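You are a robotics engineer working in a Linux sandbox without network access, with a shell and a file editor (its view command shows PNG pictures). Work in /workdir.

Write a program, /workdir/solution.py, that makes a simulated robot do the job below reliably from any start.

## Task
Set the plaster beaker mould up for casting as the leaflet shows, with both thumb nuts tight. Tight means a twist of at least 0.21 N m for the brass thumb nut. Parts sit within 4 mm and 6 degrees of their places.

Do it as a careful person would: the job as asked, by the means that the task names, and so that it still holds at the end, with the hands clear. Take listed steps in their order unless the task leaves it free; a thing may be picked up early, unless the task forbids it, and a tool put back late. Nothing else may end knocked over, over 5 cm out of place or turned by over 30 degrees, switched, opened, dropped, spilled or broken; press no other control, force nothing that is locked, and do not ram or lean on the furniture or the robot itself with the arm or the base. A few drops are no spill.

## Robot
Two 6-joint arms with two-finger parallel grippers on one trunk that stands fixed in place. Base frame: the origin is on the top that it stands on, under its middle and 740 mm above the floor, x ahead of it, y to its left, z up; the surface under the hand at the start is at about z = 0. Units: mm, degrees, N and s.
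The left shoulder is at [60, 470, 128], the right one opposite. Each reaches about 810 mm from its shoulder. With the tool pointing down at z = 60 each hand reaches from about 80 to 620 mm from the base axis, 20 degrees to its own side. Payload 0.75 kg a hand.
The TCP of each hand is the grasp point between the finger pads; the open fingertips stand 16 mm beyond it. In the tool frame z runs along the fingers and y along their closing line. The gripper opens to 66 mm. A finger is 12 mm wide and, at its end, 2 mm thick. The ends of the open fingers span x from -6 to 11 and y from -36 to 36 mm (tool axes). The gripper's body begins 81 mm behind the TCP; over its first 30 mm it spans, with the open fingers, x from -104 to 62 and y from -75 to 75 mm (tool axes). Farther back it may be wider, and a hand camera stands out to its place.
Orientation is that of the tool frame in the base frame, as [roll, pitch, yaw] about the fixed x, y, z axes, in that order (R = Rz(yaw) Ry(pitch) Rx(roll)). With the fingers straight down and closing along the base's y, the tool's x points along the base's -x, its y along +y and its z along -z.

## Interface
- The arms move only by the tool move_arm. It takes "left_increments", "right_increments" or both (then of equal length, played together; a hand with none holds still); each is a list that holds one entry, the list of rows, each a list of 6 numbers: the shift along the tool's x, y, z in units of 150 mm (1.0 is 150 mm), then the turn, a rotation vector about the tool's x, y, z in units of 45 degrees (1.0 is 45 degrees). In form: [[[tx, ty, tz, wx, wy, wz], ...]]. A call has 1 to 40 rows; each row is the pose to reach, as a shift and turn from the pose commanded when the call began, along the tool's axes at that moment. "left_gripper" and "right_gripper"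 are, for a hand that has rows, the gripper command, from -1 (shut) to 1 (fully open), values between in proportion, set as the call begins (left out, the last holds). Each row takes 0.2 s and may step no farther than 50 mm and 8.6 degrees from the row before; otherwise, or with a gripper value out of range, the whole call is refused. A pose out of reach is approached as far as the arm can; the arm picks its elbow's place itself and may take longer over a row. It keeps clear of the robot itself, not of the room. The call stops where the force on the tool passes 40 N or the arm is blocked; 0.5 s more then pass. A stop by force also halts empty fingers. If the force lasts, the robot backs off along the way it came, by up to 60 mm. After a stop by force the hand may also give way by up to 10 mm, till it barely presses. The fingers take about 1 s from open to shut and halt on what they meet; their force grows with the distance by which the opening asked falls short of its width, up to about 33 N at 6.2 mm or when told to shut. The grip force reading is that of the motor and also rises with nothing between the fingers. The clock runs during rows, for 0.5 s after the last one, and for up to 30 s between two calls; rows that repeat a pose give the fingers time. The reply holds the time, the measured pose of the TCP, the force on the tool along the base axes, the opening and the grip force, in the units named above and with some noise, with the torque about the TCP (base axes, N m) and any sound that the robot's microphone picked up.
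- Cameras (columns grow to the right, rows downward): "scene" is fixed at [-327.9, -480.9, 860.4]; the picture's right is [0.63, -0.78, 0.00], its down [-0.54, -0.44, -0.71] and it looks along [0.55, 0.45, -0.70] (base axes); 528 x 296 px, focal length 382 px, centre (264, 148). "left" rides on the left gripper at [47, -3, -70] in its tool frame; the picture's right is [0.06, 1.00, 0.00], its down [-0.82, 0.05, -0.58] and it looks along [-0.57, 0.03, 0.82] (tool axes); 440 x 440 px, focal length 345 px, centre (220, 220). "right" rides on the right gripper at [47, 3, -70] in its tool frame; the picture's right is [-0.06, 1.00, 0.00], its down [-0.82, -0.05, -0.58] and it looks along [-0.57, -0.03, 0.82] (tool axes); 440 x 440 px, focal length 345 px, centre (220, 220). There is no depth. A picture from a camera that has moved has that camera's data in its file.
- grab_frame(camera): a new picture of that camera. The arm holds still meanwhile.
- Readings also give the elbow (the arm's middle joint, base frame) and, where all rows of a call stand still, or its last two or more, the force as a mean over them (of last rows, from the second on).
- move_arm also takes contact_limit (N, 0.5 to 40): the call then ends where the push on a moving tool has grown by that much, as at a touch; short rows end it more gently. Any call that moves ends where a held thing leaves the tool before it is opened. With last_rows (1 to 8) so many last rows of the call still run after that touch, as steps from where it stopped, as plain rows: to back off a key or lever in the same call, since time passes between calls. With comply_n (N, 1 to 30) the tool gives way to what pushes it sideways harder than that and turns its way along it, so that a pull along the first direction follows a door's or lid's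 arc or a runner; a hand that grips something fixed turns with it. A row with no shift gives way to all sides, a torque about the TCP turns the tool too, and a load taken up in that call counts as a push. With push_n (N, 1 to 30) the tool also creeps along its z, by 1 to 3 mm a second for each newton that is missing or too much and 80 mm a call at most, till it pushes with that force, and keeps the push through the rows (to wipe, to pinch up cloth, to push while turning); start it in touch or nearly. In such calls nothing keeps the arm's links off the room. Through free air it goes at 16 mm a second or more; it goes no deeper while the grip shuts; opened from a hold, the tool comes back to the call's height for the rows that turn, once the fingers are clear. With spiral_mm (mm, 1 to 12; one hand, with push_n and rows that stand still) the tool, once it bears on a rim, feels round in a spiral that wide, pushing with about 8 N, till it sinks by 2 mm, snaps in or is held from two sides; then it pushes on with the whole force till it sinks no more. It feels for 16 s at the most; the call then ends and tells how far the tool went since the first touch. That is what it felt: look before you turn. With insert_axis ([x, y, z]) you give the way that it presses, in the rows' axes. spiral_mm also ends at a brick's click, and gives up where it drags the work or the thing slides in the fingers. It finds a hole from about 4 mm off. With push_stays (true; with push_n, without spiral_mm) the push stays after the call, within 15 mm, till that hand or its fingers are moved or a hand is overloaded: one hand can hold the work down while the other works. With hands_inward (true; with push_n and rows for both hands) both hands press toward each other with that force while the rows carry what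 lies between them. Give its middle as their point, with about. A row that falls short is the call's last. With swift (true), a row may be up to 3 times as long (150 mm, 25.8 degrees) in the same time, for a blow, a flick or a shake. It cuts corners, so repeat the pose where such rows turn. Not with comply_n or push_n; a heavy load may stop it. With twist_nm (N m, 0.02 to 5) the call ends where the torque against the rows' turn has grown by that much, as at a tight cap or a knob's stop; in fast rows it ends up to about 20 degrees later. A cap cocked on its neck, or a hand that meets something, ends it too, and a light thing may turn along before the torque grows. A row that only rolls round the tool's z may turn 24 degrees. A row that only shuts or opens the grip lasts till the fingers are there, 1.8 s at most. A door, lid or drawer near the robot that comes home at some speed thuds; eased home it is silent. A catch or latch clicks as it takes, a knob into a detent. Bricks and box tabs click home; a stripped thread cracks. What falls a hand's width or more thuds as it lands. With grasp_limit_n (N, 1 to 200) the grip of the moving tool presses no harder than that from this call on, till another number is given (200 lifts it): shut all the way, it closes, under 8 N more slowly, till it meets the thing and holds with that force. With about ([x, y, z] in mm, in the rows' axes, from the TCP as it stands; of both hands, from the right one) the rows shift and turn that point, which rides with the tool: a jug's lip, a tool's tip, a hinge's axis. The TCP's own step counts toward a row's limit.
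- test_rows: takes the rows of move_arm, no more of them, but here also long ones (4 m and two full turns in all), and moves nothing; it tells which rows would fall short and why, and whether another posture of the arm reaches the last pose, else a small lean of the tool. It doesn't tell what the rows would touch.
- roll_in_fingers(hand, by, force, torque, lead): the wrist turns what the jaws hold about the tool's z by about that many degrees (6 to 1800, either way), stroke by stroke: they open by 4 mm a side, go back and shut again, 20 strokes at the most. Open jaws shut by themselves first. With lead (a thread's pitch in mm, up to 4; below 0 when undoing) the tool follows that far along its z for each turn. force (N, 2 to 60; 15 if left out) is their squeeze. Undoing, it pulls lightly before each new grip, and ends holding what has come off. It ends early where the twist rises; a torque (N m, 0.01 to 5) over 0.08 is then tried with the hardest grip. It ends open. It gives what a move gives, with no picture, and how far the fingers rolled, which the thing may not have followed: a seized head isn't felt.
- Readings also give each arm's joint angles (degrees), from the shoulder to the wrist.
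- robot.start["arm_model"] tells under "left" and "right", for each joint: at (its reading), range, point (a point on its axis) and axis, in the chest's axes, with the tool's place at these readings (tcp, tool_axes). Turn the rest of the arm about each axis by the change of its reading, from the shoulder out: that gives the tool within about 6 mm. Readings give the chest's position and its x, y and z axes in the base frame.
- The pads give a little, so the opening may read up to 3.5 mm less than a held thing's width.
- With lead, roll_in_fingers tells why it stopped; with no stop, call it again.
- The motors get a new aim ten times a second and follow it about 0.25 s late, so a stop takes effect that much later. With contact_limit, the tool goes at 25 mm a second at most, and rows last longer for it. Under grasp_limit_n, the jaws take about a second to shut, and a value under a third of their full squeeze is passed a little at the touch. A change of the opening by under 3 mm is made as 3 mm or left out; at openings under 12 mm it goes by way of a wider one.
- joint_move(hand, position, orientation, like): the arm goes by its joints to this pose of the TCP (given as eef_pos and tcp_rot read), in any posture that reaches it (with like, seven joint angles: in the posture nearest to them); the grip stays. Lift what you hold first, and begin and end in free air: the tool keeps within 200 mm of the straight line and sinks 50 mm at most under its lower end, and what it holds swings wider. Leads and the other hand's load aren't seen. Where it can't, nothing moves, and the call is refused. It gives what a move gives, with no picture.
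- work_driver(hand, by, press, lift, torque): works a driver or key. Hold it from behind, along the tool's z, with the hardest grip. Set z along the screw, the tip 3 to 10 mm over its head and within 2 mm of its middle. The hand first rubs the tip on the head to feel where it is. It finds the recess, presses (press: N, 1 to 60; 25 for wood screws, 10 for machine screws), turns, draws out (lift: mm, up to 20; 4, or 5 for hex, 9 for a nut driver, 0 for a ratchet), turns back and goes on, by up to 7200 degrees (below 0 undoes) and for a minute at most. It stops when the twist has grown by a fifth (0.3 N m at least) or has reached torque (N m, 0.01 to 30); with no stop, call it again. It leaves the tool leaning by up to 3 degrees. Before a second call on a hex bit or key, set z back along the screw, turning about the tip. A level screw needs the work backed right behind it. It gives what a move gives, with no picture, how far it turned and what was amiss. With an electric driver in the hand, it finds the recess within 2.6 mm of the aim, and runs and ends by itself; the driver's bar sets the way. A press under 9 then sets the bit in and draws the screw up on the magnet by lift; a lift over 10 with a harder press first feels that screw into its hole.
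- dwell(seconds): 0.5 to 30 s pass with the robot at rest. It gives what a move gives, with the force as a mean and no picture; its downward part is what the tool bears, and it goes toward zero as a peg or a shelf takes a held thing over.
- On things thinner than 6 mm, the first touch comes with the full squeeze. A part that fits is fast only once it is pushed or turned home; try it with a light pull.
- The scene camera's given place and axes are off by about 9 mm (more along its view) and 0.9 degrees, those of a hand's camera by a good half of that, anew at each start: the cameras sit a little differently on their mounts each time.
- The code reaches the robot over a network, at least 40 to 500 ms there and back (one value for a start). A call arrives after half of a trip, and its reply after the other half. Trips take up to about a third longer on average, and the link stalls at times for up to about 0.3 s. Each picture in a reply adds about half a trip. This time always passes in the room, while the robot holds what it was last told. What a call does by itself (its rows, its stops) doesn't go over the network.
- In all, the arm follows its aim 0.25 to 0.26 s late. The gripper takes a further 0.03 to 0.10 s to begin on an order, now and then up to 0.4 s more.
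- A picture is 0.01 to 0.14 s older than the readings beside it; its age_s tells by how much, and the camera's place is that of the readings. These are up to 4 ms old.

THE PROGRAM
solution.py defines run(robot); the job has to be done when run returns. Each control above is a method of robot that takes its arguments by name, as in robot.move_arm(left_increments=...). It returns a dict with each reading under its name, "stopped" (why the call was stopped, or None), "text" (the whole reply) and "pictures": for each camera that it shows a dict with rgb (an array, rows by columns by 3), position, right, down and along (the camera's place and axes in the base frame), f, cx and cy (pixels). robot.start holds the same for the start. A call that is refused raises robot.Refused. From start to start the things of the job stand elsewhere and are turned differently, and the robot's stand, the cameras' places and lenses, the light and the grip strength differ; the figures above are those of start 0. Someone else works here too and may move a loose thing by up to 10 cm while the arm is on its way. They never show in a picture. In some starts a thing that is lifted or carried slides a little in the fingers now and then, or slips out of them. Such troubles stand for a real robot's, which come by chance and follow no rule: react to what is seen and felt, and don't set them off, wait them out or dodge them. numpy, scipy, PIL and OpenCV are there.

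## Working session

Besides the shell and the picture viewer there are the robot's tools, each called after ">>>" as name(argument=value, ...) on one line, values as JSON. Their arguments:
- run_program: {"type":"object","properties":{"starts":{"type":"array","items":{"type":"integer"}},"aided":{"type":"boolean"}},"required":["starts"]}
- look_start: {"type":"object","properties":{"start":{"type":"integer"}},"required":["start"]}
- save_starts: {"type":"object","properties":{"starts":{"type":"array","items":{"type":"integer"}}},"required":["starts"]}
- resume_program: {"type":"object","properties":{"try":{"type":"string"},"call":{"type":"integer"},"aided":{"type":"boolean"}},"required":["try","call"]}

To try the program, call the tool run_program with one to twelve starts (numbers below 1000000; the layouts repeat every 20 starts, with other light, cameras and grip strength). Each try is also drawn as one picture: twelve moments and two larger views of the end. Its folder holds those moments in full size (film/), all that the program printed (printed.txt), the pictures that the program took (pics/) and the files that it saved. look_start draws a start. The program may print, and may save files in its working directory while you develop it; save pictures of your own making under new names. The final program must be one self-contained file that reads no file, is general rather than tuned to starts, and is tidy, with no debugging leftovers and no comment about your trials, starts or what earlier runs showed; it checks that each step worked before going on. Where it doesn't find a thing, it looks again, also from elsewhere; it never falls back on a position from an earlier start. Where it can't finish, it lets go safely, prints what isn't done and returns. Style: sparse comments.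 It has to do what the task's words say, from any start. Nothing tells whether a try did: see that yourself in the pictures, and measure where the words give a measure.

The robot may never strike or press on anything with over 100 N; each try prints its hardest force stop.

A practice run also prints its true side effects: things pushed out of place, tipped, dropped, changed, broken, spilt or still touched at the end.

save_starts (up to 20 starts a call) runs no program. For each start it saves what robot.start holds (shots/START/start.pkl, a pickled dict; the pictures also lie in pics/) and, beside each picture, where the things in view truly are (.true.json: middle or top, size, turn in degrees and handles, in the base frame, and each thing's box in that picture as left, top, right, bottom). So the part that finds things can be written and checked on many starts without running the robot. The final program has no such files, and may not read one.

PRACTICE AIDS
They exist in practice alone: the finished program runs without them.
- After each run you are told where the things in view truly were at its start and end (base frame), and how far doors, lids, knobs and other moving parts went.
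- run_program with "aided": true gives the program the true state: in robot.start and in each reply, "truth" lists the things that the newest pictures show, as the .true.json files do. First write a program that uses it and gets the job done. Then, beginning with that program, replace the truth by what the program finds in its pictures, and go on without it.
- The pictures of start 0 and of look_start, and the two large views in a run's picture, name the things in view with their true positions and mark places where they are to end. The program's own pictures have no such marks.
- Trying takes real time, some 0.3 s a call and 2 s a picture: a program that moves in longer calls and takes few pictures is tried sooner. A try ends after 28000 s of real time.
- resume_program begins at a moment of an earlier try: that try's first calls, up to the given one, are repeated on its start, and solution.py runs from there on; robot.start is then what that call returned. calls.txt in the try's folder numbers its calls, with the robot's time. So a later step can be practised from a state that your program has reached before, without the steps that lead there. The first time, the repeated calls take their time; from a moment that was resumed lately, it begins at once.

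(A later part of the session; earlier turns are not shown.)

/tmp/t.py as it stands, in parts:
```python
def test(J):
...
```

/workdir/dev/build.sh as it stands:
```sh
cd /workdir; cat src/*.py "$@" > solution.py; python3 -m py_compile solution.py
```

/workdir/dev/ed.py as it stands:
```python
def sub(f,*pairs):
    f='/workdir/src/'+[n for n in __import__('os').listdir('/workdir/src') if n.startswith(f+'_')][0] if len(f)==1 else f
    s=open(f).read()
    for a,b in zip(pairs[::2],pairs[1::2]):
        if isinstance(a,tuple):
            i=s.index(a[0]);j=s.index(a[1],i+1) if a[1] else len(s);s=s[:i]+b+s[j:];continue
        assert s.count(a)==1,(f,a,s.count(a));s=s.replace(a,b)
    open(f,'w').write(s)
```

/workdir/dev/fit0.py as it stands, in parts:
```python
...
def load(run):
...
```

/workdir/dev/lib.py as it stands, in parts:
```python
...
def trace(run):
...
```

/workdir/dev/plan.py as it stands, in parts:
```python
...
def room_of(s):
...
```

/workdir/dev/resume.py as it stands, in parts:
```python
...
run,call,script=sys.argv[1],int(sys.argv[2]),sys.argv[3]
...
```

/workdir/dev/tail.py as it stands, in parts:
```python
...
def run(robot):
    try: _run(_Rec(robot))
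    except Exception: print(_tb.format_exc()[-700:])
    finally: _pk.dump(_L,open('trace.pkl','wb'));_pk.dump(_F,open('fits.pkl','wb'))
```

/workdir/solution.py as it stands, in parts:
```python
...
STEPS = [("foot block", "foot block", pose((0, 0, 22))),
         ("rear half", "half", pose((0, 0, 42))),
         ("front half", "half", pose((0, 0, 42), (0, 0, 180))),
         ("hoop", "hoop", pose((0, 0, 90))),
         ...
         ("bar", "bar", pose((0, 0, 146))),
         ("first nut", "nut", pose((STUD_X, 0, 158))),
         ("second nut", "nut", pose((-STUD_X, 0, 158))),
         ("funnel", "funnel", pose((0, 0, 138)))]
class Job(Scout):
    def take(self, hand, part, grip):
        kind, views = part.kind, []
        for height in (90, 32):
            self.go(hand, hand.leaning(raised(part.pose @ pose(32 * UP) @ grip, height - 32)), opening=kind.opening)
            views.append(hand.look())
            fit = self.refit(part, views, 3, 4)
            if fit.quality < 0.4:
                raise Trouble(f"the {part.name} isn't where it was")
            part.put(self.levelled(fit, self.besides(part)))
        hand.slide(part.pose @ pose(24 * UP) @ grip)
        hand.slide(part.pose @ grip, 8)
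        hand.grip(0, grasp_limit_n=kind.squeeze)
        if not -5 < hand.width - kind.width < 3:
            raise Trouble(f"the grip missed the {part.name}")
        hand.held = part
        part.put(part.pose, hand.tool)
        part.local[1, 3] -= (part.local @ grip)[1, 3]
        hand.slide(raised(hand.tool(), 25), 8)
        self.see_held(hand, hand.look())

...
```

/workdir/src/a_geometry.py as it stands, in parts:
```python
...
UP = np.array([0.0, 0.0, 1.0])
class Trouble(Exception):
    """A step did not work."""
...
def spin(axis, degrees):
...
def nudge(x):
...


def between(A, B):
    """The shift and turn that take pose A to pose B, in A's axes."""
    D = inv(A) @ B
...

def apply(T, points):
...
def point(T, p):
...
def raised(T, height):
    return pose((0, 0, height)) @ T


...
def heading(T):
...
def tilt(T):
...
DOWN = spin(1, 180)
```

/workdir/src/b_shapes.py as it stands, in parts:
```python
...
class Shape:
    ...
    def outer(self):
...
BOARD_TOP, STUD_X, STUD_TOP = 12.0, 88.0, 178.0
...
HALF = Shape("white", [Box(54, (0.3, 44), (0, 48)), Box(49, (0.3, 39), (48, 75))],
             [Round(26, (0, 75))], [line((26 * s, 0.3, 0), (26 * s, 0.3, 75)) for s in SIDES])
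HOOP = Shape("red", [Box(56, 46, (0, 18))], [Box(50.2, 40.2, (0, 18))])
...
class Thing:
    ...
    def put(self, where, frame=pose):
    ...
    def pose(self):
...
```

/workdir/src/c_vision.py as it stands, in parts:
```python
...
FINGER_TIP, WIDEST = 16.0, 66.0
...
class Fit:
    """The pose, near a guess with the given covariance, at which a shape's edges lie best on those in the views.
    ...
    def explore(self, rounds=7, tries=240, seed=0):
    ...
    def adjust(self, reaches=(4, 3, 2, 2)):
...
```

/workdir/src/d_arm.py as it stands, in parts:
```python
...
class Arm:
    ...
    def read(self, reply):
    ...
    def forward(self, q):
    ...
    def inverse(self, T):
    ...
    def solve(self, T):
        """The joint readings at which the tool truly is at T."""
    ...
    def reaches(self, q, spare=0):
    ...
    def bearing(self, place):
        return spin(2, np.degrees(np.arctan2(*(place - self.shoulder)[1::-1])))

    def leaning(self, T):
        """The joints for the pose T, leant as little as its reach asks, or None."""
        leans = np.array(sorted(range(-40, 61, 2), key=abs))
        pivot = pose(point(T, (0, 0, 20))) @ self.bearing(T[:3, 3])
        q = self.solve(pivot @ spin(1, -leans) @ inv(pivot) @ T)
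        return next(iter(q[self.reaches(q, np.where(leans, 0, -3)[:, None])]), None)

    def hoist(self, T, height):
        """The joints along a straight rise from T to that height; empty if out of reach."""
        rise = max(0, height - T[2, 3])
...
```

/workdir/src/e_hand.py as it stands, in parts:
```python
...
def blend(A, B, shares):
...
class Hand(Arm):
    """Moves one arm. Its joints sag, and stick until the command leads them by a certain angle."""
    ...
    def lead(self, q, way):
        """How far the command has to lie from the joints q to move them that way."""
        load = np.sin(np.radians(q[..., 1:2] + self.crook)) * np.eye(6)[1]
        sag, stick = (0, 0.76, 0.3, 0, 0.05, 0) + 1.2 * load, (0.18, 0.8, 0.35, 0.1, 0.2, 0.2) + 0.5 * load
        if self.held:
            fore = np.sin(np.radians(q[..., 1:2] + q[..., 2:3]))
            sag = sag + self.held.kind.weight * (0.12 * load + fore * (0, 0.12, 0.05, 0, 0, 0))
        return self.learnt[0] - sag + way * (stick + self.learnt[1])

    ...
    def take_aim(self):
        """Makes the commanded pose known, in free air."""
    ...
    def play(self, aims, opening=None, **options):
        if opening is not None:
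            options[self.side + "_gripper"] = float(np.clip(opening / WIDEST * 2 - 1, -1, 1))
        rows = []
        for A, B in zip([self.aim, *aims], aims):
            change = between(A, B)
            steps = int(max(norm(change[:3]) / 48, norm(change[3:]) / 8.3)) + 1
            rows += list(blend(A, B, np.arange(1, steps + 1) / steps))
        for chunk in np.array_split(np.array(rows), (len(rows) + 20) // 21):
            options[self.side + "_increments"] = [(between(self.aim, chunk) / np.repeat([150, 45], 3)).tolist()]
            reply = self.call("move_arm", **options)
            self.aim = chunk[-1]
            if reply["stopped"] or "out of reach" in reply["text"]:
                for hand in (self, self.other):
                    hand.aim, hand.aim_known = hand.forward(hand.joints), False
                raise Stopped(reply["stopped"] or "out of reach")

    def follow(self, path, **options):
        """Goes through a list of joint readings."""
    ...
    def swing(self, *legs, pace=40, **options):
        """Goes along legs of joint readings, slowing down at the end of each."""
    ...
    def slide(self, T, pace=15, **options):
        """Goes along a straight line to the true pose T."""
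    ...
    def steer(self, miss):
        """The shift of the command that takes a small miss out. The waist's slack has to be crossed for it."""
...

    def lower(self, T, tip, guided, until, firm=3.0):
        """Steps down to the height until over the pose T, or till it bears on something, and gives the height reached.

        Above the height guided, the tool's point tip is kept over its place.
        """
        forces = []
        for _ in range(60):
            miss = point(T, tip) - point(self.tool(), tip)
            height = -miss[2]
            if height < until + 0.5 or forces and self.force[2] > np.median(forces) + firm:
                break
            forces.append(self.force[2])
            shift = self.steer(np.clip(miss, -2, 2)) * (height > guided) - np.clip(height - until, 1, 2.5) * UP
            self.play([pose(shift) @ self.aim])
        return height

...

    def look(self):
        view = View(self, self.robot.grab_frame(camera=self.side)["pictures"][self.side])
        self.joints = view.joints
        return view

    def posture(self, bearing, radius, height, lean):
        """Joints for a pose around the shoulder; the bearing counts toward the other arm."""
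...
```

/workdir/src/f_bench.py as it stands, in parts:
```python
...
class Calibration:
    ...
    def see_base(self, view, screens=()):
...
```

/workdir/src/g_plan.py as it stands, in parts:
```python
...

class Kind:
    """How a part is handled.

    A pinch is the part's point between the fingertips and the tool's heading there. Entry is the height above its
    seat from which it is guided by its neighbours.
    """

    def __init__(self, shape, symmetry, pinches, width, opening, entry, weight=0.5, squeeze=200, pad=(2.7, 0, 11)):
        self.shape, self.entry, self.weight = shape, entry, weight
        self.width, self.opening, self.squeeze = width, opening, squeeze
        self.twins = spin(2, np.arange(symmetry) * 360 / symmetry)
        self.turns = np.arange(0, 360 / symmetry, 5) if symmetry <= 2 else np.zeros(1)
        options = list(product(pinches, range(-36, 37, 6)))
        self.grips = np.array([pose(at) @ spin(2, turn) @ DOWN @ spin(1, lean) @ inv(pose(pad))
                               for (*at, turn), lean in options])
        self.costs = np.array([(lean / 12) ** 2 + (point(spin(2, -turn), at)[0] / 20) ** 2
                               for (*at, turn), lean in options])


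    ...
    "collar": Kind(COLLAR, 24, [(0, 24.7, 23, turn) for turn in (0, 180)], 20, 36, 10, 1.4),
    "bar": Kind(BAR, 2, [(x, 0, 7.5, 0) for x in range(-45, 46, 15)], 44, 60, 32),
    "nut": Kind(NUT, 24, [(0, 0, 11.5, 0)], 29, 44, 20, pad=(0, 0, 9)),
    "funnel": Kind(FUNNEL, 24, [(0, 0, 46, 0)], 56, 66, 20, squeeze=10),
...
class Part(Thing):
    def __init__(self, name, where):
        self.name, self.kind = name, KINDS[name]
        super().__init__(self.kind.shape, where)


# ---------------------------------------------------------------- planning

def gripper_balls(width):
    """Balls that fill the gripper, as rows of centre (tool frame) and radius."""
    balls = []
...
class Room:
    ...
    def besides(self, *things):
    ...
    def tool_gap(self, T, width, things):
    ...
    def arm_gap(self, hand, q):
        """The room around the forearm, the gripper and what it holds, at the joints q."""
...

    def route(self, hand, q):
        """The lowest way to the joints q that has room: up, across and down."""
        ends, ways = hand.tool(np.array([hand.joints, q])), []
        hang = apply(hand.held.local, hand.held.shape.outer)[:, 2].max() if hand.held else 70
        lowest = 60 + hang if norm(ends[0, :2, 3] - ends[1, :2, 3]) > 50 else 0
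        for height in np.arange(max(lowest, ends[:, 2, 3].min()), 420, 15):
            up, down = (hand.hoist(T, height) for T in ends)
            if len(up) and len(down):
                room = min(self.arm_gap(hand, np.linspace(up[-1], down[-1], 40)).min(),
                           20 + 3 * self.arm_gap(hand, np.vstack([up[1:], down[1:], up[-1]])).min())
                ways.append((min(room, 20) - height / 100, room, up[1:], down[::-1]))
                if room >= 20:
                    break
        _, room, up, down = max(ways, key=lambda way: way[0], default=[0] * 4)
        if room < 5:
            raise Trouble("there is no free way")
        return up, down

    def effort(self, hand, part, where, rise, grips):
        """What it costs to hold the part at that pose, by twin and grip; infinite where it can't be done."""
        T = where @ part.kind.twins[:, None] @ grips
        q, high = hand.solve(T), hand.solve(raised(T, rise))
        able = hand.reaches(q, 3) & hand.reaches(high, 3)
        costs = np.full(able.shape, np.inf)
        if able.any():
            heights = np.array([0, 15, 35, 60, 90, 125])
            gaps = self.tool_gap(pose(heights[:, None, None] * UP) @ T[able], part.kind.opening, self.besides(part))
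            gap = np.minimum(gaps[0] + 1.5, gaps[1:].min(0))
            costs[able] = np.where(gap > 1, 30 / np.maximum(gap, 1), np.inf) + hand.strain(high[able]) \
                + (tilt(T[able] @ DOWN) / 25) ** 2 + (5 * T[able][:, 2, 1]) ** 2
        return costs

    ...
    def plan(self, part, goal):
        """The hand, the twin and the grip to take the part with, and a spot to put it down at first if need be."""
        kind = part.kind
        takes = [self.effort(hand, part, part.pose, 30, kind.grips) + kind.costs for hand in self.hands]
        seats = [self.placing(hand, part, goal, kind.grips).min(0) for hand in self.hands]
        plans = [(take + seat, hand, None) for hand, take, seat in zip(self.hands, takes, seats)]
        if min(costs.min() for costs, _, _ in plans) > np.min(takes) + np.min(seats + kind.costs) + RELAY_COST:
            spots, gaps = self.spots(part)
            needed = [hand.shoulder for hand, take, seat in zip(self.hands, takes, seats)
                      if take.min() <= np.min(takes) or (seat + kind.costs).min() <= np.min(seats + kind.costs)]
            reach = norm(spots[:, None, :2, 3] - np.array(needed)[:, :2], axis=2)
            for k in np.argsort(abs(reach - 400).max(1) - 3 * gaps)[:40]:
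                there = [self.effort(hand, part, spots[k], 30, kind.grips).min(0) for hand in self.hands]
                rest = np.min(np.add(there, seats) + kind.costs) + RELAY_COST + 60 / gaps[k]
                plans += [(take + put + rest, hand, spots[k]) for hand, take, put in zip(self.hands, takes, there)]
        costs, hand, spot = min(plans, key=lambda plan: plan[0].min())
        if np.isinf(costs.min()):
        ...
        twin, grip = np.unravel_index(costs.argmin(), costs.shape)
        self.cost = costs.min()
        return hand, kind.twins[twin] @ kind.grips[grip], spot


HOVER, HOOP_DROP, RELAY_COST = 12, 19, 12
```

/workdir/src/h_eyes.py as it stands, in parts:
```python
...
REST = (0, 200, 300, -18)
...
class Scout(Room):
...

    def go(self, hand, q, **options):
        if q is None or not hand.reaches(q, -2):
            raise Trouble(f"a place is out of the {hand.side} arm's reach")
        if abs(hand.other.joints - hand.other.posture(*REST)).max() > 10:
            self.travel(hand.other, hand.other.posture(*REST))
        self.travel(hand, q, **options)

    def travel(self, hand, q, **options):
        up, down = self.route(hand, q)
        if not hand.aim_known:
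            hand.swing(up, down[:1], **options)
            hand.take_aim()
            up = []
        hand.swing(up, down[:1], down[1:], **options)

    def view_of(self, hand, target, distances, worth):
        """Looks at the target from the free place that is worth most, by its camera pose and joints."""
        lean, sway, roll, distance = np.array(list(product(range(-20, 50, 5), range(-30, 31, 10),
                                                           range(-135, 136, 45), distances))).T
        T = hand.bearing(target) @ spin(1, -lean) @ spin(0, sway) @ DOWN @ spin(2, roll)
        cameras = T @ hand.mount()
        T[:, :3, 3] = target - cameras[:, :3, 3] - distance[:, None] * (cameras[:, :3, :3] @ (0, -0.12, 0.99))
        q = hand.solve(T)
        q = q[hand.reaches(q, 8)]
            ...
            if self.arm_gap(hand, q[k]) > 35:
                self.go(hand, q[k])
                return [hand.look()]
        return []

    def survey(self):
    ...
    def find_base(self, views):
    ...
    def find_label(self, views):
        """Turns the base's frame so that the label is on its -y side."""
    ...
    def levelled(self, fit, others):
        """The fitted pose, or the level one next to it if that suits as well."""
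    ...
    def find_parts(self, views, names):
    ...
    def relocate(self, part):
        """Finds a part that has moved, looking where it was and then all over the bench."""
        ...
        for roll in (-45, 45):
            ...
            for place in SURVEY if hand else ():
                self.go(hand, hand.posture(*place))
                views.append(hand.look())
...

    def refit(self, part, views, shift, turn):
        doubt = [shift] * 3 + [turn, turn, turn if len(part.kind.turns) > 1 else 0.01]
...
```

View /workdir/v/a.png

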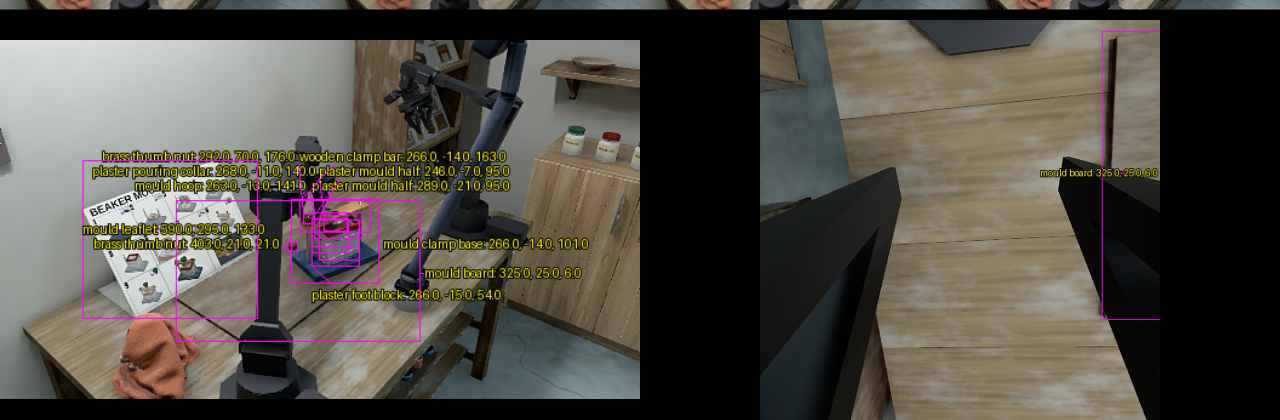

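>>> resume_program(try="017_start12", call=392, aided=true)

```text
start 12: the program ran to its end; ended at 789 s after 56 calls; force stops 0; side effects: none; picture: runs/018_start12/film.png
truly, at the start (base frame, mm): mould clamp base middle [266.0, -14.0, 101.0], turned 73.0 degrees; plaster foot block middle [425.0, 327.0, 29.0], turned -178.0 degrees; plaster mould half middle [302.0, 315.0, 50.0], turned -90.0 degrees; plaster mould half middle [171.0, 316.0, 50.0], turned -102.0 degrees; mould hoop middle [401.0, -305.0, 21.0], turned -19.0 degrees; plaster pouring collar middle [390.0, 191.0, 28.0], turned -94.0 degrees; wooden clamp bar middle [122.0, -215.0, 15.0], turned 22.0 degrees; slip funnel middle [415.0, -150.0, 43.0], turned -90.0 degrees; brass thumb nut middle [403.0, 21.0, 21.0], turned 3.0 degrees; brass thumb nut middle [264.0, -226.0, 21.0], turned 108.0 degrees; mould board middle [325.0, 25.0, 6.0], turned -90.0 degrees; wooden funnel ring middle [415.0, -150.0, 24.0], turned -90.0 degrees; mould leaflet middle [590.0, 295.0, 133.0], turned -90.0 degrees
truly, at the end (base frame, mm): mould clamp base middle [266.0, -14.0, 101.0], turned 73.0 degrees; plaster foot block middle [266.0, -15.0, 54.0], turned -108.0 degrees; plaster mould half middle [289.0, -20.0, 95.0], turned -108.0 degrees; plaster mould half middle [247.0, -6.0, 95.0], turned 72.0 degrees; mould hoop middle [263.0, -13.0, 141.0], turned -107.0 degrees; plaster pouring collar middle [268.0, -10.0, 141.0], turned -79.0 degrees; wooden clamp bar middle [265.0, -13.0, 163.0], turned 73.0 degrees; brass thumb nut middle [403.0, 21.0, 21.0], turned 3.0 degrees; brass thumb nut middle [292.0, 70.0, 174.0], turned -23.0 degrees; mould board middle [325.0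, 25.0, 6.0], turned -90.0 degrees; mould leaflet middle [590.0, 295.0, 133.0], turned -90.0 degrees
[ 0.7 -0.2  0.5  0.1 -0.1  0. ] 0.9057701269353189
0 27.0 188.7 0.03/0 0.04/-4 0.02/4 0.07/-3 0.05/0 0.06/1
[[176.0, 7.0]]
1 27.0 188.1 0.00/-2 0.05/-0 0.02/-3 0.02/-2 0.05/-0 0.09/-0
[[175.0, -173.0]]
2 27.0 188.6 0.06/-0 0.11/-2 0.09/0 0.09/-0 0.06/7 0.18/-1
95.2 0.2; 99.0 0.2; 103.0 0.27; 106.8 0.33; 110.6 0.31; 114.6 0.35; 118.7 0.34; 123.0 0.3; 127.2 0.34; 131.0 0.33; 134.8 0.32; 139.0 0.26;
```

```bash
cd /workdir && python3 - <<'E'
import pickle,collections
base=None
for run in('016_start12','016_start13','016_start1','017_start12','018_start12'):
    L=pickle.load(open(f'runs/{run}/trace.pkl','rb'));G=collections.OrderedDict()
    for n,(name,kw,r) in enumerate(L):
        if name!='move_arm':continue
        for l in r['text'].split('\n'):
            if not l.startswith(('left','right','time','chest')):print(run,n,l[:120])
        for h in('left','right'):
            if r[h+'_grasp_force']>5:G.setdefault((h[0],round(r[h+'_width'])),r[h+'_grasp_force'])
    print(run,dict(G))
E
python3 dev/show.py 016_start13 136 160 -z .55 -c 7 -q; python3 dev/log.py 016_start13 143 150 hoop | cut -c1-100
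```

```text
016_start12 {('l', 50): 21.2, ('l', 14): 21.3, ('r', 5): 21.3, ('l', 19): 20.9, ('r', 0): 10.7, ('r', 43): 20.7, ('r', 29): 21.2}
016_start13 149 stopped in row 6 (right hand): the held thing left the tool; the commanded pose is now the measured one
016_start13 {('l', 49): 31.7, ('l', 13): 31.9, ('r', 5): 32.1, ('r', 0): 22.1}
016_start1 {('l', 50): 33.1, ('l', 49): 32.6, ('l', 14): 32.5}
017_start12 {('l', 27): 20.6}
018_start12 {('l', 27): 20.8, ('l', 28): 20.9}
143 r grip/take [ 443.5 -293.3   38. ] t7 F [-1.6 -1.6  1.7] Tz -0.02 w 4.9 32.1  
144 r grip/take [ 443.5 -293.3   38. ] t7 F [-2.  -1.5  1.7] Tz -0.04 w 4.9 32.7  
145 r slide/take [ 443.5 -293.8   62.9] t7 F [ 1.1 -0.3 -4.6] Tz -0.04 w 4.9 31.7  
146 pic ([455.0, -334.0, 43.0], -165.0, 8)
147 r swing/travel [ 433.5 -256.2  250.6] t6 F [-7.8 -3.8 -4.8] Tz 0.01 w 4.9 31.8  
148 r swing/travel [349.8 -97.7 251.3] t2 F [-6.9 -9.4 -5.3] Tz -0.01 w 4.9 32.0  
149 r swing/travel [316.2 -62.5 251.2] t1 F [3.6 5.8 4. ] Tz 0.0 w 0.0 22.1 stopped in row 6 (right 
150 r grip/work [315.8 -62.3 250.3] t1 F [4.5 5.4 4.7] Tz -0.02 w 40.0 0.0  
```

View /workdir/v/a.png

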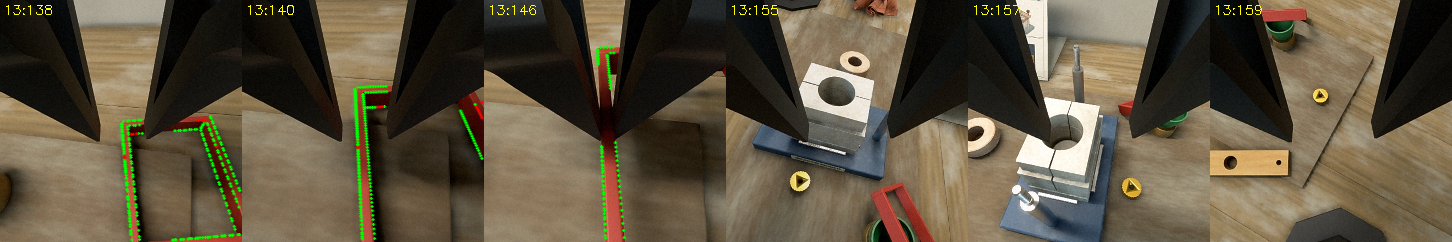

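```bash
cd /workdir
python3 - <<'E'
exec(open('dev/ed.py').read())
sub('d',('    def leaning',None),'''    def leaning(self, T):
        """The joints for the poses T, each leant as little as the arm's reach asks."""
        leans = np.array(sorted(range(-30, 52, 3), key=abs)).reshape(-1, *[1] * (T.ndim - 2))
        pivot = pose(point(T, (0, 0, 20))) @ self.bearing(T[..., :3, 3])
        q = self.solve(pivot @ spin(1, -leans) @ inv(pivot) @ T)
        return np.take_along_axis(q, self.reaches(q).argmax(0)[None, ..., None], 0)[0]


''','''        return spin(2, np.degrees(np.arctan2(*(place - self.shoulder)[1::-1])))''','''        way = place - self.shoulder
        return spin(2, np.degrees(np.arctan2(way[..., 1], way[..., 0])))''')
sub('a','return pose((0, 0, height)) @ T','return pose(np.multiply.outer(height, UP)) @ T')
sub('e','(0.12 * load + fore * (0, 0.12, 0.05, 0, 0, 0))','(0.06 * load + fore * (0, 0.06, 0.02, 0, 0, 0))',
'''        for chunk in np.array_split(np.array(rows), (len(rows) + 20) // 21):
            options[self.side + "_increments"] = [(between(self.aim, chunk) / np.repeat([150, 45], 3)).tolist()]
            reply = self.call("move_arm", **options)
            self.aim = chunk[-1]
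''','''        while rows:
            changes = between(self.aim, np.array(rows[:40]))
            count = np.argmax(np.r_[norm(changes[:, 3:], axis=1) > 168, True])
            options[self.side + "_increments"] = [(changes[:count] / np.repeat([150, 45], 3)).tolist()]
            reply = self.call("move_arm", **options)
            self.aim, rows = rows[count - 1], rows[count:]
''',
('    def lower(','    def look('),'''    def wiggle(self, size):
        """Circles and twists with the wrist, so that a part that bears on a rim finds its way in."""
        a = np.linspace(0, 4 * np.pi, 21)[1:]
        turns = np.c_[np.zeros((20, 3)), np.cos(a), np.sin(a), 2 * np.sin(2.5 * a)]
        swell = np.minimum(1, 2 * np.sin(a / 4))[:, None]
        self.play(self.forward(self.inverse(self.aim) + np.degrees(size / self.hand) * swell * turns))

    def lower(self, T, tip, entry, home, until):
        """Steps down to the height until over the pose T, or till it bears on something, and gives the height reached.

        Above the height entry, the tool's point tip is kept over its place. Held up above the height home, it wiggles.
        """
        heights, free, wiggles = [np.inf, np.inf], [self.force[2]], [4.5, 3, 1.8]
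        for _ in range(70):
            miss = point(T, tip) - point(self.tool(), tip)
            height = -miss[2]
            heights.append(height)
            if height < until + 0.5:
                break
            if self.force[2] - np.median(free) > (1.5 if heights[-3] - height < 1.5 else 10):
                if height < home or not wiggles:
                    break
                self.wiggle(wiggles.pop())
                continue
            moving = heights[-2] - height > 1
            free += [self.force[2]] * int(moving)
            down = 5 if home + 6 < height < entry - 6 else np.clip(height - until, 1.5, 2.5)
            self.play([pose(self.steer(np.clip(miss, -2, 2)) * (moving and height > entry - 1) - down * UP) @ self.aim])
        return height

    def relax(self):
        self.play([self.forward(self.joints + self.lead(self.joints, 0))])

    def grip(self, opening, **options):
        self.play([self.aim] * 4, opening, **options)
        for _ in range(4):
            before = self.width
            if abs(before - opening) > 3:
                self.call("dwell", seconds=0.5)
            if abs(self.width - before) < 1:
                return

''')
sub('g',('    def route(','    def effort('),'''    def route(self, hand, q):
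        """A low way to the joints q that has room, as legs of joints: up, across and down."""
        ends = hand.tool(np.array([hand.joints, q]))
        length = norm(ends[0, :2, 3] - ends[1, :2, 3])
        stations = hand.tool(np.linspace(hand.joints, q, int(max(length / 15, abs(q - hand.joints).max() / 8)) + 2))
        hang = apply(hand.held.local, hand.held.shape.outer)[:, 2].max() if hand.held else 80
        heights = np.arange(max(ends[:, 2, 3].min(), (BOARD_TOP + 24 + hang) * (length > 50)), 400, 12)
        grid = hand.leaning(raised(stations[:, None], heights - stations[:, 2, 3:]))
        room = np.where(hand.reaches(grid), np.minimum(self.arm_gap(hand, grid), 20), -np.inf)
        level = room.argmax(1)
        level[[0, -1]] = np.maximum(level[[0, -1]], abs(heights - ends[:, 2, 3:]).argmin(1))
        level = np.max([level, np.r_[level[1:], 0], np.r_[0, level[:-1]]], 0)
        level = np.minimum(np.maximum.accumulate(level), np.maximum.accumulate(level[::-1])[::-1])
        level = abs(np.arange(len(heights)) - level[:, None] + 99 * (room < room.max(1, keepdims=True) - 8)).argmin(1)
        if room[np.arange(len(grid)), level].min() < 5:
            raise Trouble("there is no free way")
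        up, down = (hand.leaning(raised(T, np.arange(10, heights[k] - T[2, 3], 10))) for T, k in zip(ends, level[[0, -1]]))
        across = grid[np.arange(len(grid)), level][int(not len(up)):]
        return [up, across, [*down[::-1], q]] if len(down) else [up, [*across[:-1], q], []]

''','''            gaps = self.tool_gap(pose(heights[:, None, None] * UP) @ T[able], part.kind.opening, self.besides(part))''','''            gaps = self.tool_gap(raised(T[able], heights[:, None]), part.kind.opening, self.besides(part))''',
'''        self.cost = costs.min()
''','','''

HOVER, HOOP_DROP, RELAY_COST = 12, 19, 12
''','''
    def plan_strokes(self, nut):
        """The hand, the grip at a stroke's start and the stroke's angle for turning a nut clockwise."""
        kind, plans = nut.kind, []
        for hand, steps in product(self.hands, (12, 8, 6)):
            costs = self.effort(hand, nut, nut.pose, 20, kind.grips) + kind.costs
            roll = hand.solve(nut.pose @ kind.twins[:, None] @ kind.grips)[..., 5]
            costs = np.mean([np.roll(costs, k, 0) for k in range(steps + 1)], 0) + 60 / steps
            costs[np.roll(roll, steps, 0) < roll] = np.inf
            twin, grip = np.unravel_index(costs.argmin(), costs.shape)
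            plans.append((costs.min(), hand, kind.twins[twin] @ kind.grips[grip], steps * 360 / len(kind.twins)))
        cost, *plan = min(plans, key=lambda plan: plan[0])
        if np.isinf(cost):
            raise Trouble("no hand can turn the nut")
        return plan
''','''class Kind:''','''HOVER, HOOP_DROP, RELAY_COST = 10, 19, 12


class Kind:''','''+ (point(spin(2, -turn), at)[0] / 20) ** 2''','''+ (point(spin(2, -turn), at)[0] / 20) ** 2''','(0, 0, 11.5, 0)], 29, 44, 20','(0, 0, 11.5, 0)], 29, 44, 18','44, 60, 32)','44, 60, 33)',
'''        super().__init__(self.kind.shape, where)
''','''        super().__init__(self.kind.shape, where)

    def nearest_twin(self, where, goal):
        """The pose where, turned within the part's symmetry as near to the goal as it comes."""
        turn, period = heading(inv(where) @ goal), 360 / len(self.kind.twins)
        return where @ spin(2, turn if period < 180 else period * round(turn / period))
''')
sub('h',('    def go(','    def view_of'),'''    def go(self, hand, q, **options):
        if not hand.reaches(q, -2):
            raise Trouble(f"a place is out of the {hand.side} arm's reach")
        self.park(hand.other)
        self.travel(hand, q, **options)

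    def park(self, hand):
        if abs(hand.joints - hand.posture(*REST)).max() > 10:
            self.travel(hand, hand.posture(*REST))

    def travel(self, hand, q, opening=None):
        """Goes by a free way. The fingers take the opening once they are up."""
        up, across, down = self.route(hand, q)
        if len(up) and opening is not None and abs(opening - hand.width) > 3:
            hand.swing(up)
            up = []
        if not hand.aim_known:
            hand.swing(up, across, opening=opening)
            hand.take_aim()
            up, across = [], across[-1:]
        hand.swing(up, across, down, opening=opening)

''','''                self.go(hand, q[k])
''','''                self.go(hand, q[k], opening=WIDEST)
''','''self.go(hand, hand.posture(*place))''','''self.go(hand, hand.posture(*place), opening=WIDEST)''',
('    def refit(',None),'''    def refit(self, part, views, shift, turn, guesses=()):
        """The part's best fit near its known pose or near one of the guesses."""
        doubt, fits = [shift] * 3 + [turn, turn, turn if len(part.kind.turns) > 1 else 0.01], []
        for guess, seed in product([part.pose, *guesses], range(3)):
            fit = Fit(part.shape, views, guess, doubt, self.besides(part))
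            fits.append(fit.explore(seed=seed).adjust() if seed else fit.adjust((8, 5, 3, 2)))
        return max(fits, key=lambda fit: fit.quality - 0.005 * np.sum(np.square(fit.x / doubt)))


''')
E
cat > src/i_job.py <<'E'
# ---------------------------------------------------------------- the job

# Each step's part, its seat on the base, and the earlier steps whose parts it has to line up with.
STEPS = {
    "foot block": ("foot block", pose((0, 0, 22)), []),
    "rear half": ("half", pose((0, 0, 42)), ["foot block"]),
    "front half": ("half", pose((0, 0.5, 42), (0, 0, 180)), ["rear half"]),
    "hoop": ("hoop", pose((0, 0.25, 90)), ["rear half", "front half"]),
    "collar": ("collar", pose((0, 0.25, 107)), ["rear half", "front half"]),
    "bar": ("bar", pose((0, 0, 145)), []),
    "first nut": ("nut", pose((STUD_X, 0, 160)), []),
    "second nut": ("nut", pose((-STUD_X, 0, 160)), []),
    "funnel": ("funnel", pose((0, 0, 137)), ["bar"]),
}
PITCH, TIGHT, WRIST_FRICTION = 1.25, 0.21, 0.05


class Job(Scout):
    def __init__(self, hands):
        super().__init__(hands)
        self.loose, self.placed = [], {}

    def goal(self, step):
        _, seat, guides = STEPS[step]
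        offsets = [between(pose(), self.placed[guide].local @ inv(STEPS[guide][1])) for guide in guides]
        return self.base.pose @ nudge(np.mean(offsets or [np.zeros(6)], 0) * (1, 1, 0, 0, 0, 1)) @ seat

    def take(self, hand, part, grip):
        kind, views = part.kind, []
        for height in (58, 0):
            self.go(hand, hand.leaning(raised(part.pose @ pose(32 * UP) @ grip, height)), opening=kind.opening)
            views.append(hand.look())
            fit = self.refit(part, views[-1:], 3, 4)
            if fit.quality < 0.45:
                raise Trouble(f"the {part.name} isn't where it was")
            part.put(fit.pose)
        both = self.refit(part, views, 2, 3)
        part.put(self.levelled(both if both.quality > fit.quality - 0.15 else fit, self.besides(part)))
        hand.slide(part.pose @ pose(24 * UP) @ grip)
        hand.slide(part.pose @ grip, 8)
        hand.grip(0, grasp_limit_n=kind.squeeze)
        if not -5 < hand.width - kind.width < 3:
            raise Trouble(f"the grip missed the {part.name}")
        hand.held = part
        part.put(part.pose, hand.tool)
        part.local[1, 3] -= (part.local @ grip)[1, 3]
        hand.slide(raised(hand.tool(), 26), 10)
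        self.see_held(hand, hand.look())

    def see_held(self, hand, view):
        fit = self.refit(hand.held, [view], 2, 3)
        hand.held.put(fit.pose, hand.tool)

    def set_down(self, hand, goal, entry, home, until):
        part, kind, release = hand.held, hand.held.kind, max(until, 0)
        costs = self.effort(hand, part, raised(goal(), release), entry + HOVER - release, inv(part.local)[None])[:, 0]
        rolls = hand.solve(goal() @ kind.twins @ inv(part.local))[:, 5]
        twin = kind.twins[np.argmin(costs + abs(rolls - hand.joints[5]) / 60)]
        aside = 8 * (part.shape is HALF)

        def tool(height, out=0):
            return goal() @ pose((0, out, height)) @ twin @ inv(part.local)

        self.go(hand, hand.leaning(tool(entry + HOVER + 12 + aside, aside)))
        view = hand.look()
        self.see_held(hand, view)
        self.calibration.see_base(view, self.besides(self.base))
        hand.slide(tool(entry + HOVER), 8)
        height = hand.lower(tool(0), part.local[:3, 3], entry, home, until)
        self.release(hand)
        return height

    def release(self, hand):
        part, hand.held = hand.held, None
        part.put(part.pose)
        hand.relax()
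        hand.grip(part.kind.opening)

    def inspect(self, hand, part, step):
        """Looks at a part on the base. Gives how far its worst point is beside and above its seat."""
        T = hand.tool()
        T[:3, 3] = point(self.goal(step), part.shape.middle * (1, 1, 2)) + 65 * UP
        self.go(hand, hand.leaning(T), opening=WIDEST)
        view = hand.look()
        self.calibration.see_base(view, self.besides(self.base))
        goal = self.goal(step)
        part.put(part.nearest_twin(part.pose, goal))
        part.put(self.refit(part, [view], 2, 2, blend(part.pose, goal, [0.5, 1])).pose, self.base.frame)
        off = apply(part.pose, part.shape.outer) - apply(goal, part.shape.outer)
        return norm(off[:, :2], axis=1).max(), off[:, 2].max()

    def tighten(self, nut):
        hand, grip, sweep = self.plan_strokes(nut)
        twists = []

        def tool(angle, height=0):
            return raised(nut.pose, height) @ spin(2, -angle) @ grip

        def turn(start, end, **options):
            hand.follow(hand.solve(tool(np.linspace(start, end, int(abs(end - start) / 7.6) + 2)[1:])), **options)

        for stroke in range(int(10 * 360 / sweep)):
            if stroke and hand.aim_known:
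                turn(sweep, 0)
            else:
                self.go(hand, hand.leaning(tool(0, 30)), opening=nut.kind.opening)
                seen = self.refit(nut, [hand.look()], 1.5, 0.2)
                nut.put(pose(seen.pose[:3, 3]) @ spin(2, heading(nut.pose)), self.base.frame)
                hand.slide(tool(0, 18))
                hand.slide(tool(0), 6)
            hand.grip(0, grasp_limit_n=nut.kind.squeeze)
            if abs(hand.width - nut.kind.width) > 5:
                raise Trouble("the grip missed the nut")
            angle = 0
            while angle < sweep - 3:
                try:
                    turn(angle, min(sweep, angle + (5 if twists else 60)), twist_nm=0.2)
                except Stopped:
                    pass
                angle = (30 - heading(inv(nut.pose) @ hand.tool() @ inv(grip))) % 360 - 30
                twist = hand.torque[2] - WRIST_FRICTION
                twists = twists + [twist] if max([twist] + twists[-4:]) > 0.09 else []
                if len(twists) > 2 and np.mean(twists[-3:]) > (TIGHT + 0.5 if len(twists) < 16 else TIGHT + 0.02):
                    print("tight", hand.side, round(tilt(grip @ DOWN)), stroke * sweep + round(angle), nut.local[2, 3].round(1), (100 * np.array(twists)).round().astype(int))
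                    hand.relax()
                    hand.grip(nut.kind.opening)
                    return
            hand.relax()
            hand.grip(nut.kind.opening)
            nut.put(raised(nut.pose, -PITCH * angle / 360), self.base.frame)
        raise Trouble("the nut doesn't come tight")

    def install(self, part, step):
        for _ in range(3):
            hand, grip, spot = self.plan(part, self.goal(step))
            self.take(hand, part, grip)
            if spot is None:
                break
            self.set_down(hand, lambda: spot, 0, np.inf, -16)
        home, until = (HOOP_DROP + 3, HOOP_DROP) if part.shape is HOOP else (3.5, -10)
        height = self.set_down(hand, lambda: self.goal(step), part.kind.entry, home, until)
        beside, above = self.inspect(hand, part, step)
        print(step[:6], hand.side[0], len(_L), "h%.1f" % height, "off %.1f %.1f" % (beside, above), between(self.goal(step), part.pose)[[0, 1, 2, 5]].round(1))
        return beside < 3.5 and above < 3.5

    def work(self):
        views = self.survey()
        self.find_base(views)
        self.loose = self.find_parts(views, ["foot block", "half", "half", "collar", "bar", "hoop", "funnel", "nut", "nut"])
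        self.find_label(views)
        for step, (name, _, _) in STEPS.items():
            part = next(part for part in self.loose if part.name == name)
            self.loose.remove(part)
            for attempt in range(3):
                try:
                    if self.install(part, step):
                        break
                except Trouble as trouble:
                    print(name, len(_L), str(trouble)[:70])
                    for hand in self.hands:
                        if hand.held and hand.width > 3:
                            return
                        hand.held = None
                        if hand.width < part.kind.opening - 3:
                            hand.grip(part.kind.opening)
                    part.put(part.pose)
                    self.relocate(part)
            else:
                return
            self.placed[step] = part
            if name == "nut":
                self.tighten(part)
        for hand in self.hands:
            self.park(hand)


def run(robot):
    hands = [Hand(robot, side) for side in ("left", "right")]
    hands[0].other, hands[1].other = hands[::-1]
    Job(hands).work()
E
sed -i 's/print(_tb.format_exc()\[-700:\])/print(*[f"{f.name}:{f.lineno}" for f in _tb.extract_tb(__import__("sys").exc_info()[2])][2:],_tb.format_exc().strip().split("\\n")[-1][:200])/' dev/tail.py
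sh dev/build.sh dev/tail.py; python3 - <<'E'
__name__='x'
exec(open('/workdir/dev/plan.py').read())
R,B,P=room_of(1);h,G,_=R.plan(P[0],B.pose@pose((0,0,22)));h.joints=h.solve(raised(P[0].pose@G,26));h.held=P[0];P[0].put(raised(P[0].pose,26),h.tool);t=time.time()
for l in R.route(h,h.leaning(raised(B.pose@G,50))):print(h.tool(np.array(l))[:,2,3].round() if len(l) else l)
print(time.time()-t);print(R.route(h,h.joints+.1));n=[p for p in P if p.name=='nut'][0];n.put(B.pose@pose((88,0,160)));print(R.plan_strokes(n)[2])
E
```

```text
[87. 97.]
[101. 113. 113. 125. 137. 137. 137. 137. 137. 137. 137. 137. 137. 137. 137. 137. 245. 257. 257. 257. 257. 257. 257. 257. 245.]
[240. 230. 221. 210. 200. 190. 180. 170. 160. 150. 140. 130. 120. 110. 100.]
0.12697577476501465
[array([], shape=(0, 6), dtype=float64), [array([-21.03,   8.43, 109.53,   0.1 ,  62.34,  15.97])], []]
180.0
```

>>> run_program(starts=[1,12,0], aided=true)

```text
start 1: the program ran to its end; ended at 339 s after 193 calls; force stops 0; side effects: none; picture: runs/019_start1/film.png
truly, at the start (base frame, mm): mould clamp base middle [281.0, 10.0, 101.0], turned -169.0 degrees; plaster foot block middle [401.0, 339.0, 29.0], turned 103.0 degrees; plaster mould half middle [302.0, 315.0, 50.0], turned -90.0 degrees; plaster mould half middle [119.0, 285.0, 38.0], turned -87.0 degrees; mould hoop middle [336.0, -332.0, 21.0], turned -102.0 degrees; plaster pouring collar middle [425.0, 200.0, 28.0], turned -90.0 degrees; wooden clamp bar middle [214.0, -297.0, 18.0], turned 73.0 degrees; slip funnel middle [467.0, -66.0, 39.0], turned 74.0 degrees; brass thumb nut middle [279.0, -134.0, 21.0], turned 135.0 degrees; brass thumb nut middle [319.0, -236.0, 21.0], turned -103.0 degrees; mould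 board middle [325.0, 25.0, 6.0], turned -90.0 degrees; wooden funnel ring middle [415.0, -150.0, 24.0], turned -90.0 degrees; mould leaflet middle [590.0, 295.0, 133.0], turned -90.0 degrees
truly, at the end (base frame, mm): mould clamp base middle [281.0, 10.0, 101.0], turned -169.0 degrees; plaster foot block middle [282.0, 11.0, 50.0], turned 12.0 degrees; plaster mould half middle [278.0, 35.0, 91.0], turned 12.0 degrees; plaster pouring collar middle [425.0, 200.0, 28.0], turned -90.0 degrees; wooden clamp bar middle [214.0, -297.0, 18.0], turned 73.0 degrees; slip funnel middle [467.0, -66.0, 39.0], turned 74.0 degrees; brass thumb nut middle [279.0, -134.0, 21.0], turned 135.0 degrees; brass thumb nut middle [319.0, -236.0, 21.0], turned -103.0 degrees; orange t-shirt middle [309.0, 571.0, 35.0], its own corners (two of the hem, then the upper outer ends) [[229.0, 576.0, 2.0], [306.0, 595.0, 2.0], [326.0, 471.0, 1.0], [249.0, 643.0, 3.0]], the middle of its top edge [402.0, 519.0, 2.0], 18% lying open; wooden funnel ring middle [415.0, -150.0, 24.0], turned -90.0 degrees; mould leaflet middle [590.0, 295.0, 133.0], turned -90.0 degrees
foot b l 73 h0.4 off 1.3 1.5 [-1.  -0.4  1.1  0.2]
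rear h l 104 h0.3 off 1.4 0.8 [-0.9 -0.5 -0.   0.4]
front  l 133 h0.3 off 0.8 0.8 [-0.2  0.4  0.6  0.3]
hoop r 168 h21.1 off 3.3 3.7 [ 1.2 -1.5  3.   1.1]
hoop 168 no grip takes the hoop to its place
work:1391 relocate:1214 <run_path>.Trouble: the hoop is not in sight

start 12: the program ran to its end; ended at 423 s after 245 calls; force stops 0; side effects: none; picture: runs/019_start12/film.png
truly, at the start (base frame, mm): mould clamp base middle [266.0, -14.0, 101.0], turned 73.0 degrees; plaster foot block middle [425.0, 327.0, 29.0], turned -178.0 degrees; plaster mould half middle [302.0, 315.0, 50.0], turned -90.0 degrees; plaster mould half middle [171.0, 316.0, 50.0], turned -102.0 degrees; mould hoop middle [401.0, -305.0, 21.0], turned -19.0 degrees; plaster pouring collar middle [390.0, 191.0, 28.0], turned -94.0 degrees; wooden clamp bar middle [122.0, -215.0, 15.0], turned 22.0 degrees; slip funnel middle [415.0, -150.0, 43.0], turned -90.0 degrees; brass thumb nut middle [403.0, 21.0, 21.0], turned 3.0 degrees; brass thumb nut middle [264.0, -226.0, 21.0], turned 108.0 degrees; mould board middle [325.0, 25.0, 6.0], turned -90.0 degrees; wooden funnel ring middle [415.0, -150.0, 24.0], turned -90.0 degrees; mould leaflet middle [590.0, 295.0, 133.0], turned -90.0 degrees
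truly, at the end (base frame, mm): mould clamp base middle [266.0, -14.0, 101.0], turned 73.0 degrees; plaster foot block middle [266.0, -14.0, 50.0], turned -107.0 degrees; plaster mould half middle [292.0, -28.0, 91.0], turned -113.0 degrees; plaster mould half middle [241.0, -8.0, 91.0], turned 73.0 degrees; mould hoop middle [265.0, -15.0, 138.0], turned 73.0 degrees; plaster pouring collar middle [390.0, 191.0, 28.0], turned -94.0 degrees; wooden clamp bar middle [122.0, -215.0, 15.0], turned 22.0 degrees; slip funnel middle [415.0, -150.0, 43.0], turned -90.0 degrees; brass thumb nut middle [403.0, 21.0, 21.0], turned 3.0 degrees; brass thumb nut middle [264.0, -226.0, 21.0], turned 108.0 degrees; mould board middle [325.0, 25.0, 6.0], turned -90.0 degrees; orange t-shirt middle [309.0, 571.0, 35.0], its own corners (two of the hem, then the upper outer ends) [[229.0, 576.0, 2.0], [306.0, 595.0, 2.0], [326.0, 471.0, 1.0], [249.0, 643.0, 3.0]], the middle of its top edge [402.0, 519.0, 2.0], 18% lying open; mould leaflet middle [590.0, 295.0, 133.0], turned -90.0 degrees
foot b l 75 h0.9 off 1.0 1.6 [ 0.6  0.3  1.2 -0.2]
half 86 stopped in row 8 (left hand): the held thing left the tool; the comman
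rear h l 123 h2.2 off 1.1 0.9 [ 0.9 -0.   0.7 -0.2]
front  l 152 h1.0 off 0.8 1.1 [-0.4 -0.4  1.   0.2]
hoop r 188 h21.2 off 3.5 29.5 [-0.3 -1.7 23.3  0.6]
hoop l 217 h18.6 off 4.7 29.3 [ 1.7 -2.4 19.7 -1. ]
hoop r 246 h27.1 off 2.9 29.7 [-2.2  0.5 28.6  0.6]

start 0: the program ran to its end; ended at 372 s after 210 calls; force stops 0; side effects: none; picture: runs/019_start0/film.png
truly, at the start (base frame, mm): mould clamp base middle [325.0, 25.0, 101.0], turned -90.0 degrees; plaster foot block middle [410.0, 315.0, 29.0], turned -90.0 degrees; plaster mould half middle [269.0, 316.0, 50.0], turned -22.0 degrees; plaster mould half middle [133.0, 261.0, 45.0], turned -57.0 degrees; mould hoop middle [389.0, -351.0, 20.0], turned 28.0 degrees; plaster pouring collar middle [382.0, 199.0, 28.0], turned -144.0 degrees; wooden clamp bar middle [167.0, -244.0, 18.0], turned -21.0 degrees; slip funnel middle [443.0, -2.0, 39.0], turned -104.0 degrees; brass thumb nut middle [272.0, -133.0, 21.0], turned -13.0 degrees; brass thumb nut middle [354.0, -227.0, 21.0], turned -152.0 degrees; mould board middle [325.0, 25.0, 6.0], turned -90.0 degrees; wooden funnel ring middle [415.0, -150.0, 24.0], turned -90.0 degrees; mould leaflet middle [591.0, 320.0, 133.0], turned -90.0 degrees
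truly, at the end (base frame, mm): mould clamp base middle [325.0, 25.0, 101.0], turned -90.0 degrees; plaster foot block middle [326.0, 24.0, 51.0], turned -90.0 degrees; plaster mould half middle [349.0, 25.0, 91.0], turned -91.0 degrees; plaster mould half middle [305.0, 25.0, 92.0], turned 89.0 degrees; mould hoop middle [326.0, 26.0, 132.0], turned 89.0 degrees; plaster pouring collar middle [382.0, 199.0, 28.0], turned -144.0 degrees; wooden clamp bar middle [167.0, -244.0, 18.0], turned -21.0 degrees; slip funnel middle [443.0, -2.0, 39.0], turned -104.0 degrees; brass thumb nut middle [272.0, -133.0, 21.0], turned -13.0 degrees; brass thumb nut middle [354.0, -227.0, 21.0], turned -152.0 degrees; mould board middle [325.0, 25.0, 6.0], turned -90.0 degrees; wooden funnel ring middle [415.0, -150.0, 24.0], turned -90.0 degrees; mould leaflet middle [591.0, 320.0, 133.0], turned -90.0 degrees
foot b l 75 h0.4 off 1.1 1.8 [-0.3  0.6  0.9 -0.1]
rear h l 104 h-0.1 off 1.6 0.3 [-1.4  0.6  0.1 -0.1]
front  l 133 h-0.0 off 0.3 0.1 [-0.1 -0.1 -0.1 -0.2]
hoop 138 the hoop isn't where it was
hoop r 175 h22.2 off 1.3 26.3 [ 0.1  0.4 23.3 -0.7]
hoop l 211 h20.3 off 2.6 26.6 [ 2.4  0.2 21.  -0.2]
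```

```bash
cd /workdir && python3 dev/log.py 019_start0 157 175 hoop | cut -c1-86; python3 dev/log.py 019_start12 172 188 hoop | cut -c1-86;  python3 dev/log.py 019_start1 168 168 hoop; python3 dev/show.py '019*' 140 -s HOOP -t inspect -z .7 -c 6 -q
```

```text
157 r lower/set_down [283.7   9.5 158.7] t1 F [ 4.4 12.1  2.4] Tz -0.04 w 4.8 33.2  
158 r lower/set_down [283.9   9.4 155.7] t1 F [ 5.2 12.7  2.9] Tz 0.0 w 4.8 32.4  
159 r lower/set_down [283.7   9.7 153.7] t1 F [ 4.7 12.4  3.2] Tz -0.03 w 4.8 32.7  
160 r lower/set_down [283.7   9.6 153.4] t1 F [ 4.8 12.1  2.7] Tz -0.03 w 4.8 33.0  
161 r lower/set_down [283.8   9.5 152.7] t1 F [ 5.2 10.6  2.8] Tz -0.04 w 4.8 32.9  
162 r lower/set_down [283.9   9.3 151.9] t1 F [ 3.8 11.3  4.1] Tz -0.02 w 4.8 32.7  
163 r wiggle/lower [284.7   8.6 151.7] t1 F [ 0.  -0.4 -2.5] Tz 0.07 w 4.8 33.1  
164 r lower/set_down [284.7   8.6 151.3] t1 F [4.1 8.3 4.8] Tz 0.01 w 4.8 32.7  
165 r wiggle/lower [284.9   8.1 150.4] t1 F [ 0.1 -3.3 -3.9] Tz -0.02 w 4.8 32.8  
166 r lower/set_down [284.8   8.1 150.5] t1 F [1.7 6.3 1.4] Tz -0.07 w 4.8 33.5  
167 r lower/set_down [284.7   8.1 149.2] t1 F [3.6 8.  6.6] Tz -0.07 w 4.9 33.6  
168 r wiggle/lower [285.1   8.9 148.5] t1 F [3.6 6.4 4.6] Tz -0.07 w 4.9 32.9  
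169 r lower/set_down [284.9   8.7 148.2] t1 F [2.4 9.8 7.8] Tz -0.06 w 4.9 33.3  
170 r relax/release [284.9   8.7 148.2] t1 F [0.5 2.1 2. ] Tz -0.01 w 4.9 32.9  
171 r grip/release [284.7   8.7 148.2] t1 F [0.  1.5 0.4] Tz 0.02 w 21.9 0.0  
172 r swing/travel [284.2   7.8 167.8] t1 F [-3.4 -9.1 -3.3] Tz 0.01 w 21.9 0.1  
173 r swing/travel [327.2  25.3 181.6] t7 F [2.9 4.3 3.2] Tz -0.05 w 65.6 0.1  
174 pic ([327.0, 26.0, 133.0], 89.0, 2)
175 r swing/travel [ 257.2 -469.3  302.7] t20 F [-1.1 -0.6 -0.2] Tz 0.0 w 65.6 0.0  
172 r lower/set_down [305.2 -24.7 156.3] t1 F [5.2 8.  4.7] Tz 0.02 w 5.0 21.2  
173 r lower/set_down [305.1 -24.7 155.9] t2 F [5.1 9.8 5.7] Tz 0.04 w 5.0 21.3  
174 r wiggle/lower [304.8 -25.6 154.9] t2 F [-1.6 -1.9 -3.4] Tz -0.04 w 5.0 21.1  
175 r lower/set_down [304.8 -25.6 154.9] t2 F [1.7 2.2 0.1] Tz -0.02 w 5.0 20.4  
176 r lower/set_down [305.2 -24.7 154.3] t2 F [2.6 6.9 5.8] Tz 0.01 w 5.0 20.5  
177 r wiggle/lower [306.3 -25.4 152. ] t2 F [3.3 4.2 4.2] Tz 0.02 w 5.0 21.4  
178 r lower/set_down [306.3 -25.5 151.6] t2 F [6.3 7.7 7.1] Tz 0.09 w 5.0 21.2  
179 r lower/set_down [306.  -25.3 150.5] t2 F [5.4 6.2 8.2] Tz 0.1 w 5.0 21.6  
180 r wiggle/lower [306.3 -25.3 149.1] t2 F [-1.1 -1.9 -1.3] Tz 0.0 w 5.0 20.5  
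181 r lower/set_down [306.2 -25.4 149.1] t2 F [2.7 2.3 2.3] Tz 0.05 w 5.0 20.7  
182 r lower/set_down [306.4 -25.4 148.9] t2 F [4.6 5.6 8.9] Tz 0.04 w 5.0 20.6  
183 r relax/release [306.4 -25.4 149. ] t2 F [-2.1 -2.7 -2.4] Tz -0.02 w 5.0 20.6  
184 r grip/release [306.2 -25.8 149. ] t2 F [-1.7 -4.7 -2.4] Tz 0.01 w 22.3 0.0  
185 r swing/travel [306.3 -26.3 168.5] t2 F [-4.4 -8.3 -2.9] Tz 0.01 w 22.3 0.1  
186 r swing/travel [264.5 -12.9 186.5] t3 F [4.6 9.6 2.4] Tz 0.04 w 65.9 0.1  
187 pic ([268.0, -13.0, 133.0], 73.0, 5)
188 r swing/travel [ 257.7 -478.4  300.8] t20 F [0.4 0.8 0.8] Tz 0.02 w 65.9 0.0  
168 r swing/travel [ 254.7 -474.   302.5] t20 F [1.  1.  2.7] Tz 0.01 w 65.9 0.1  
```

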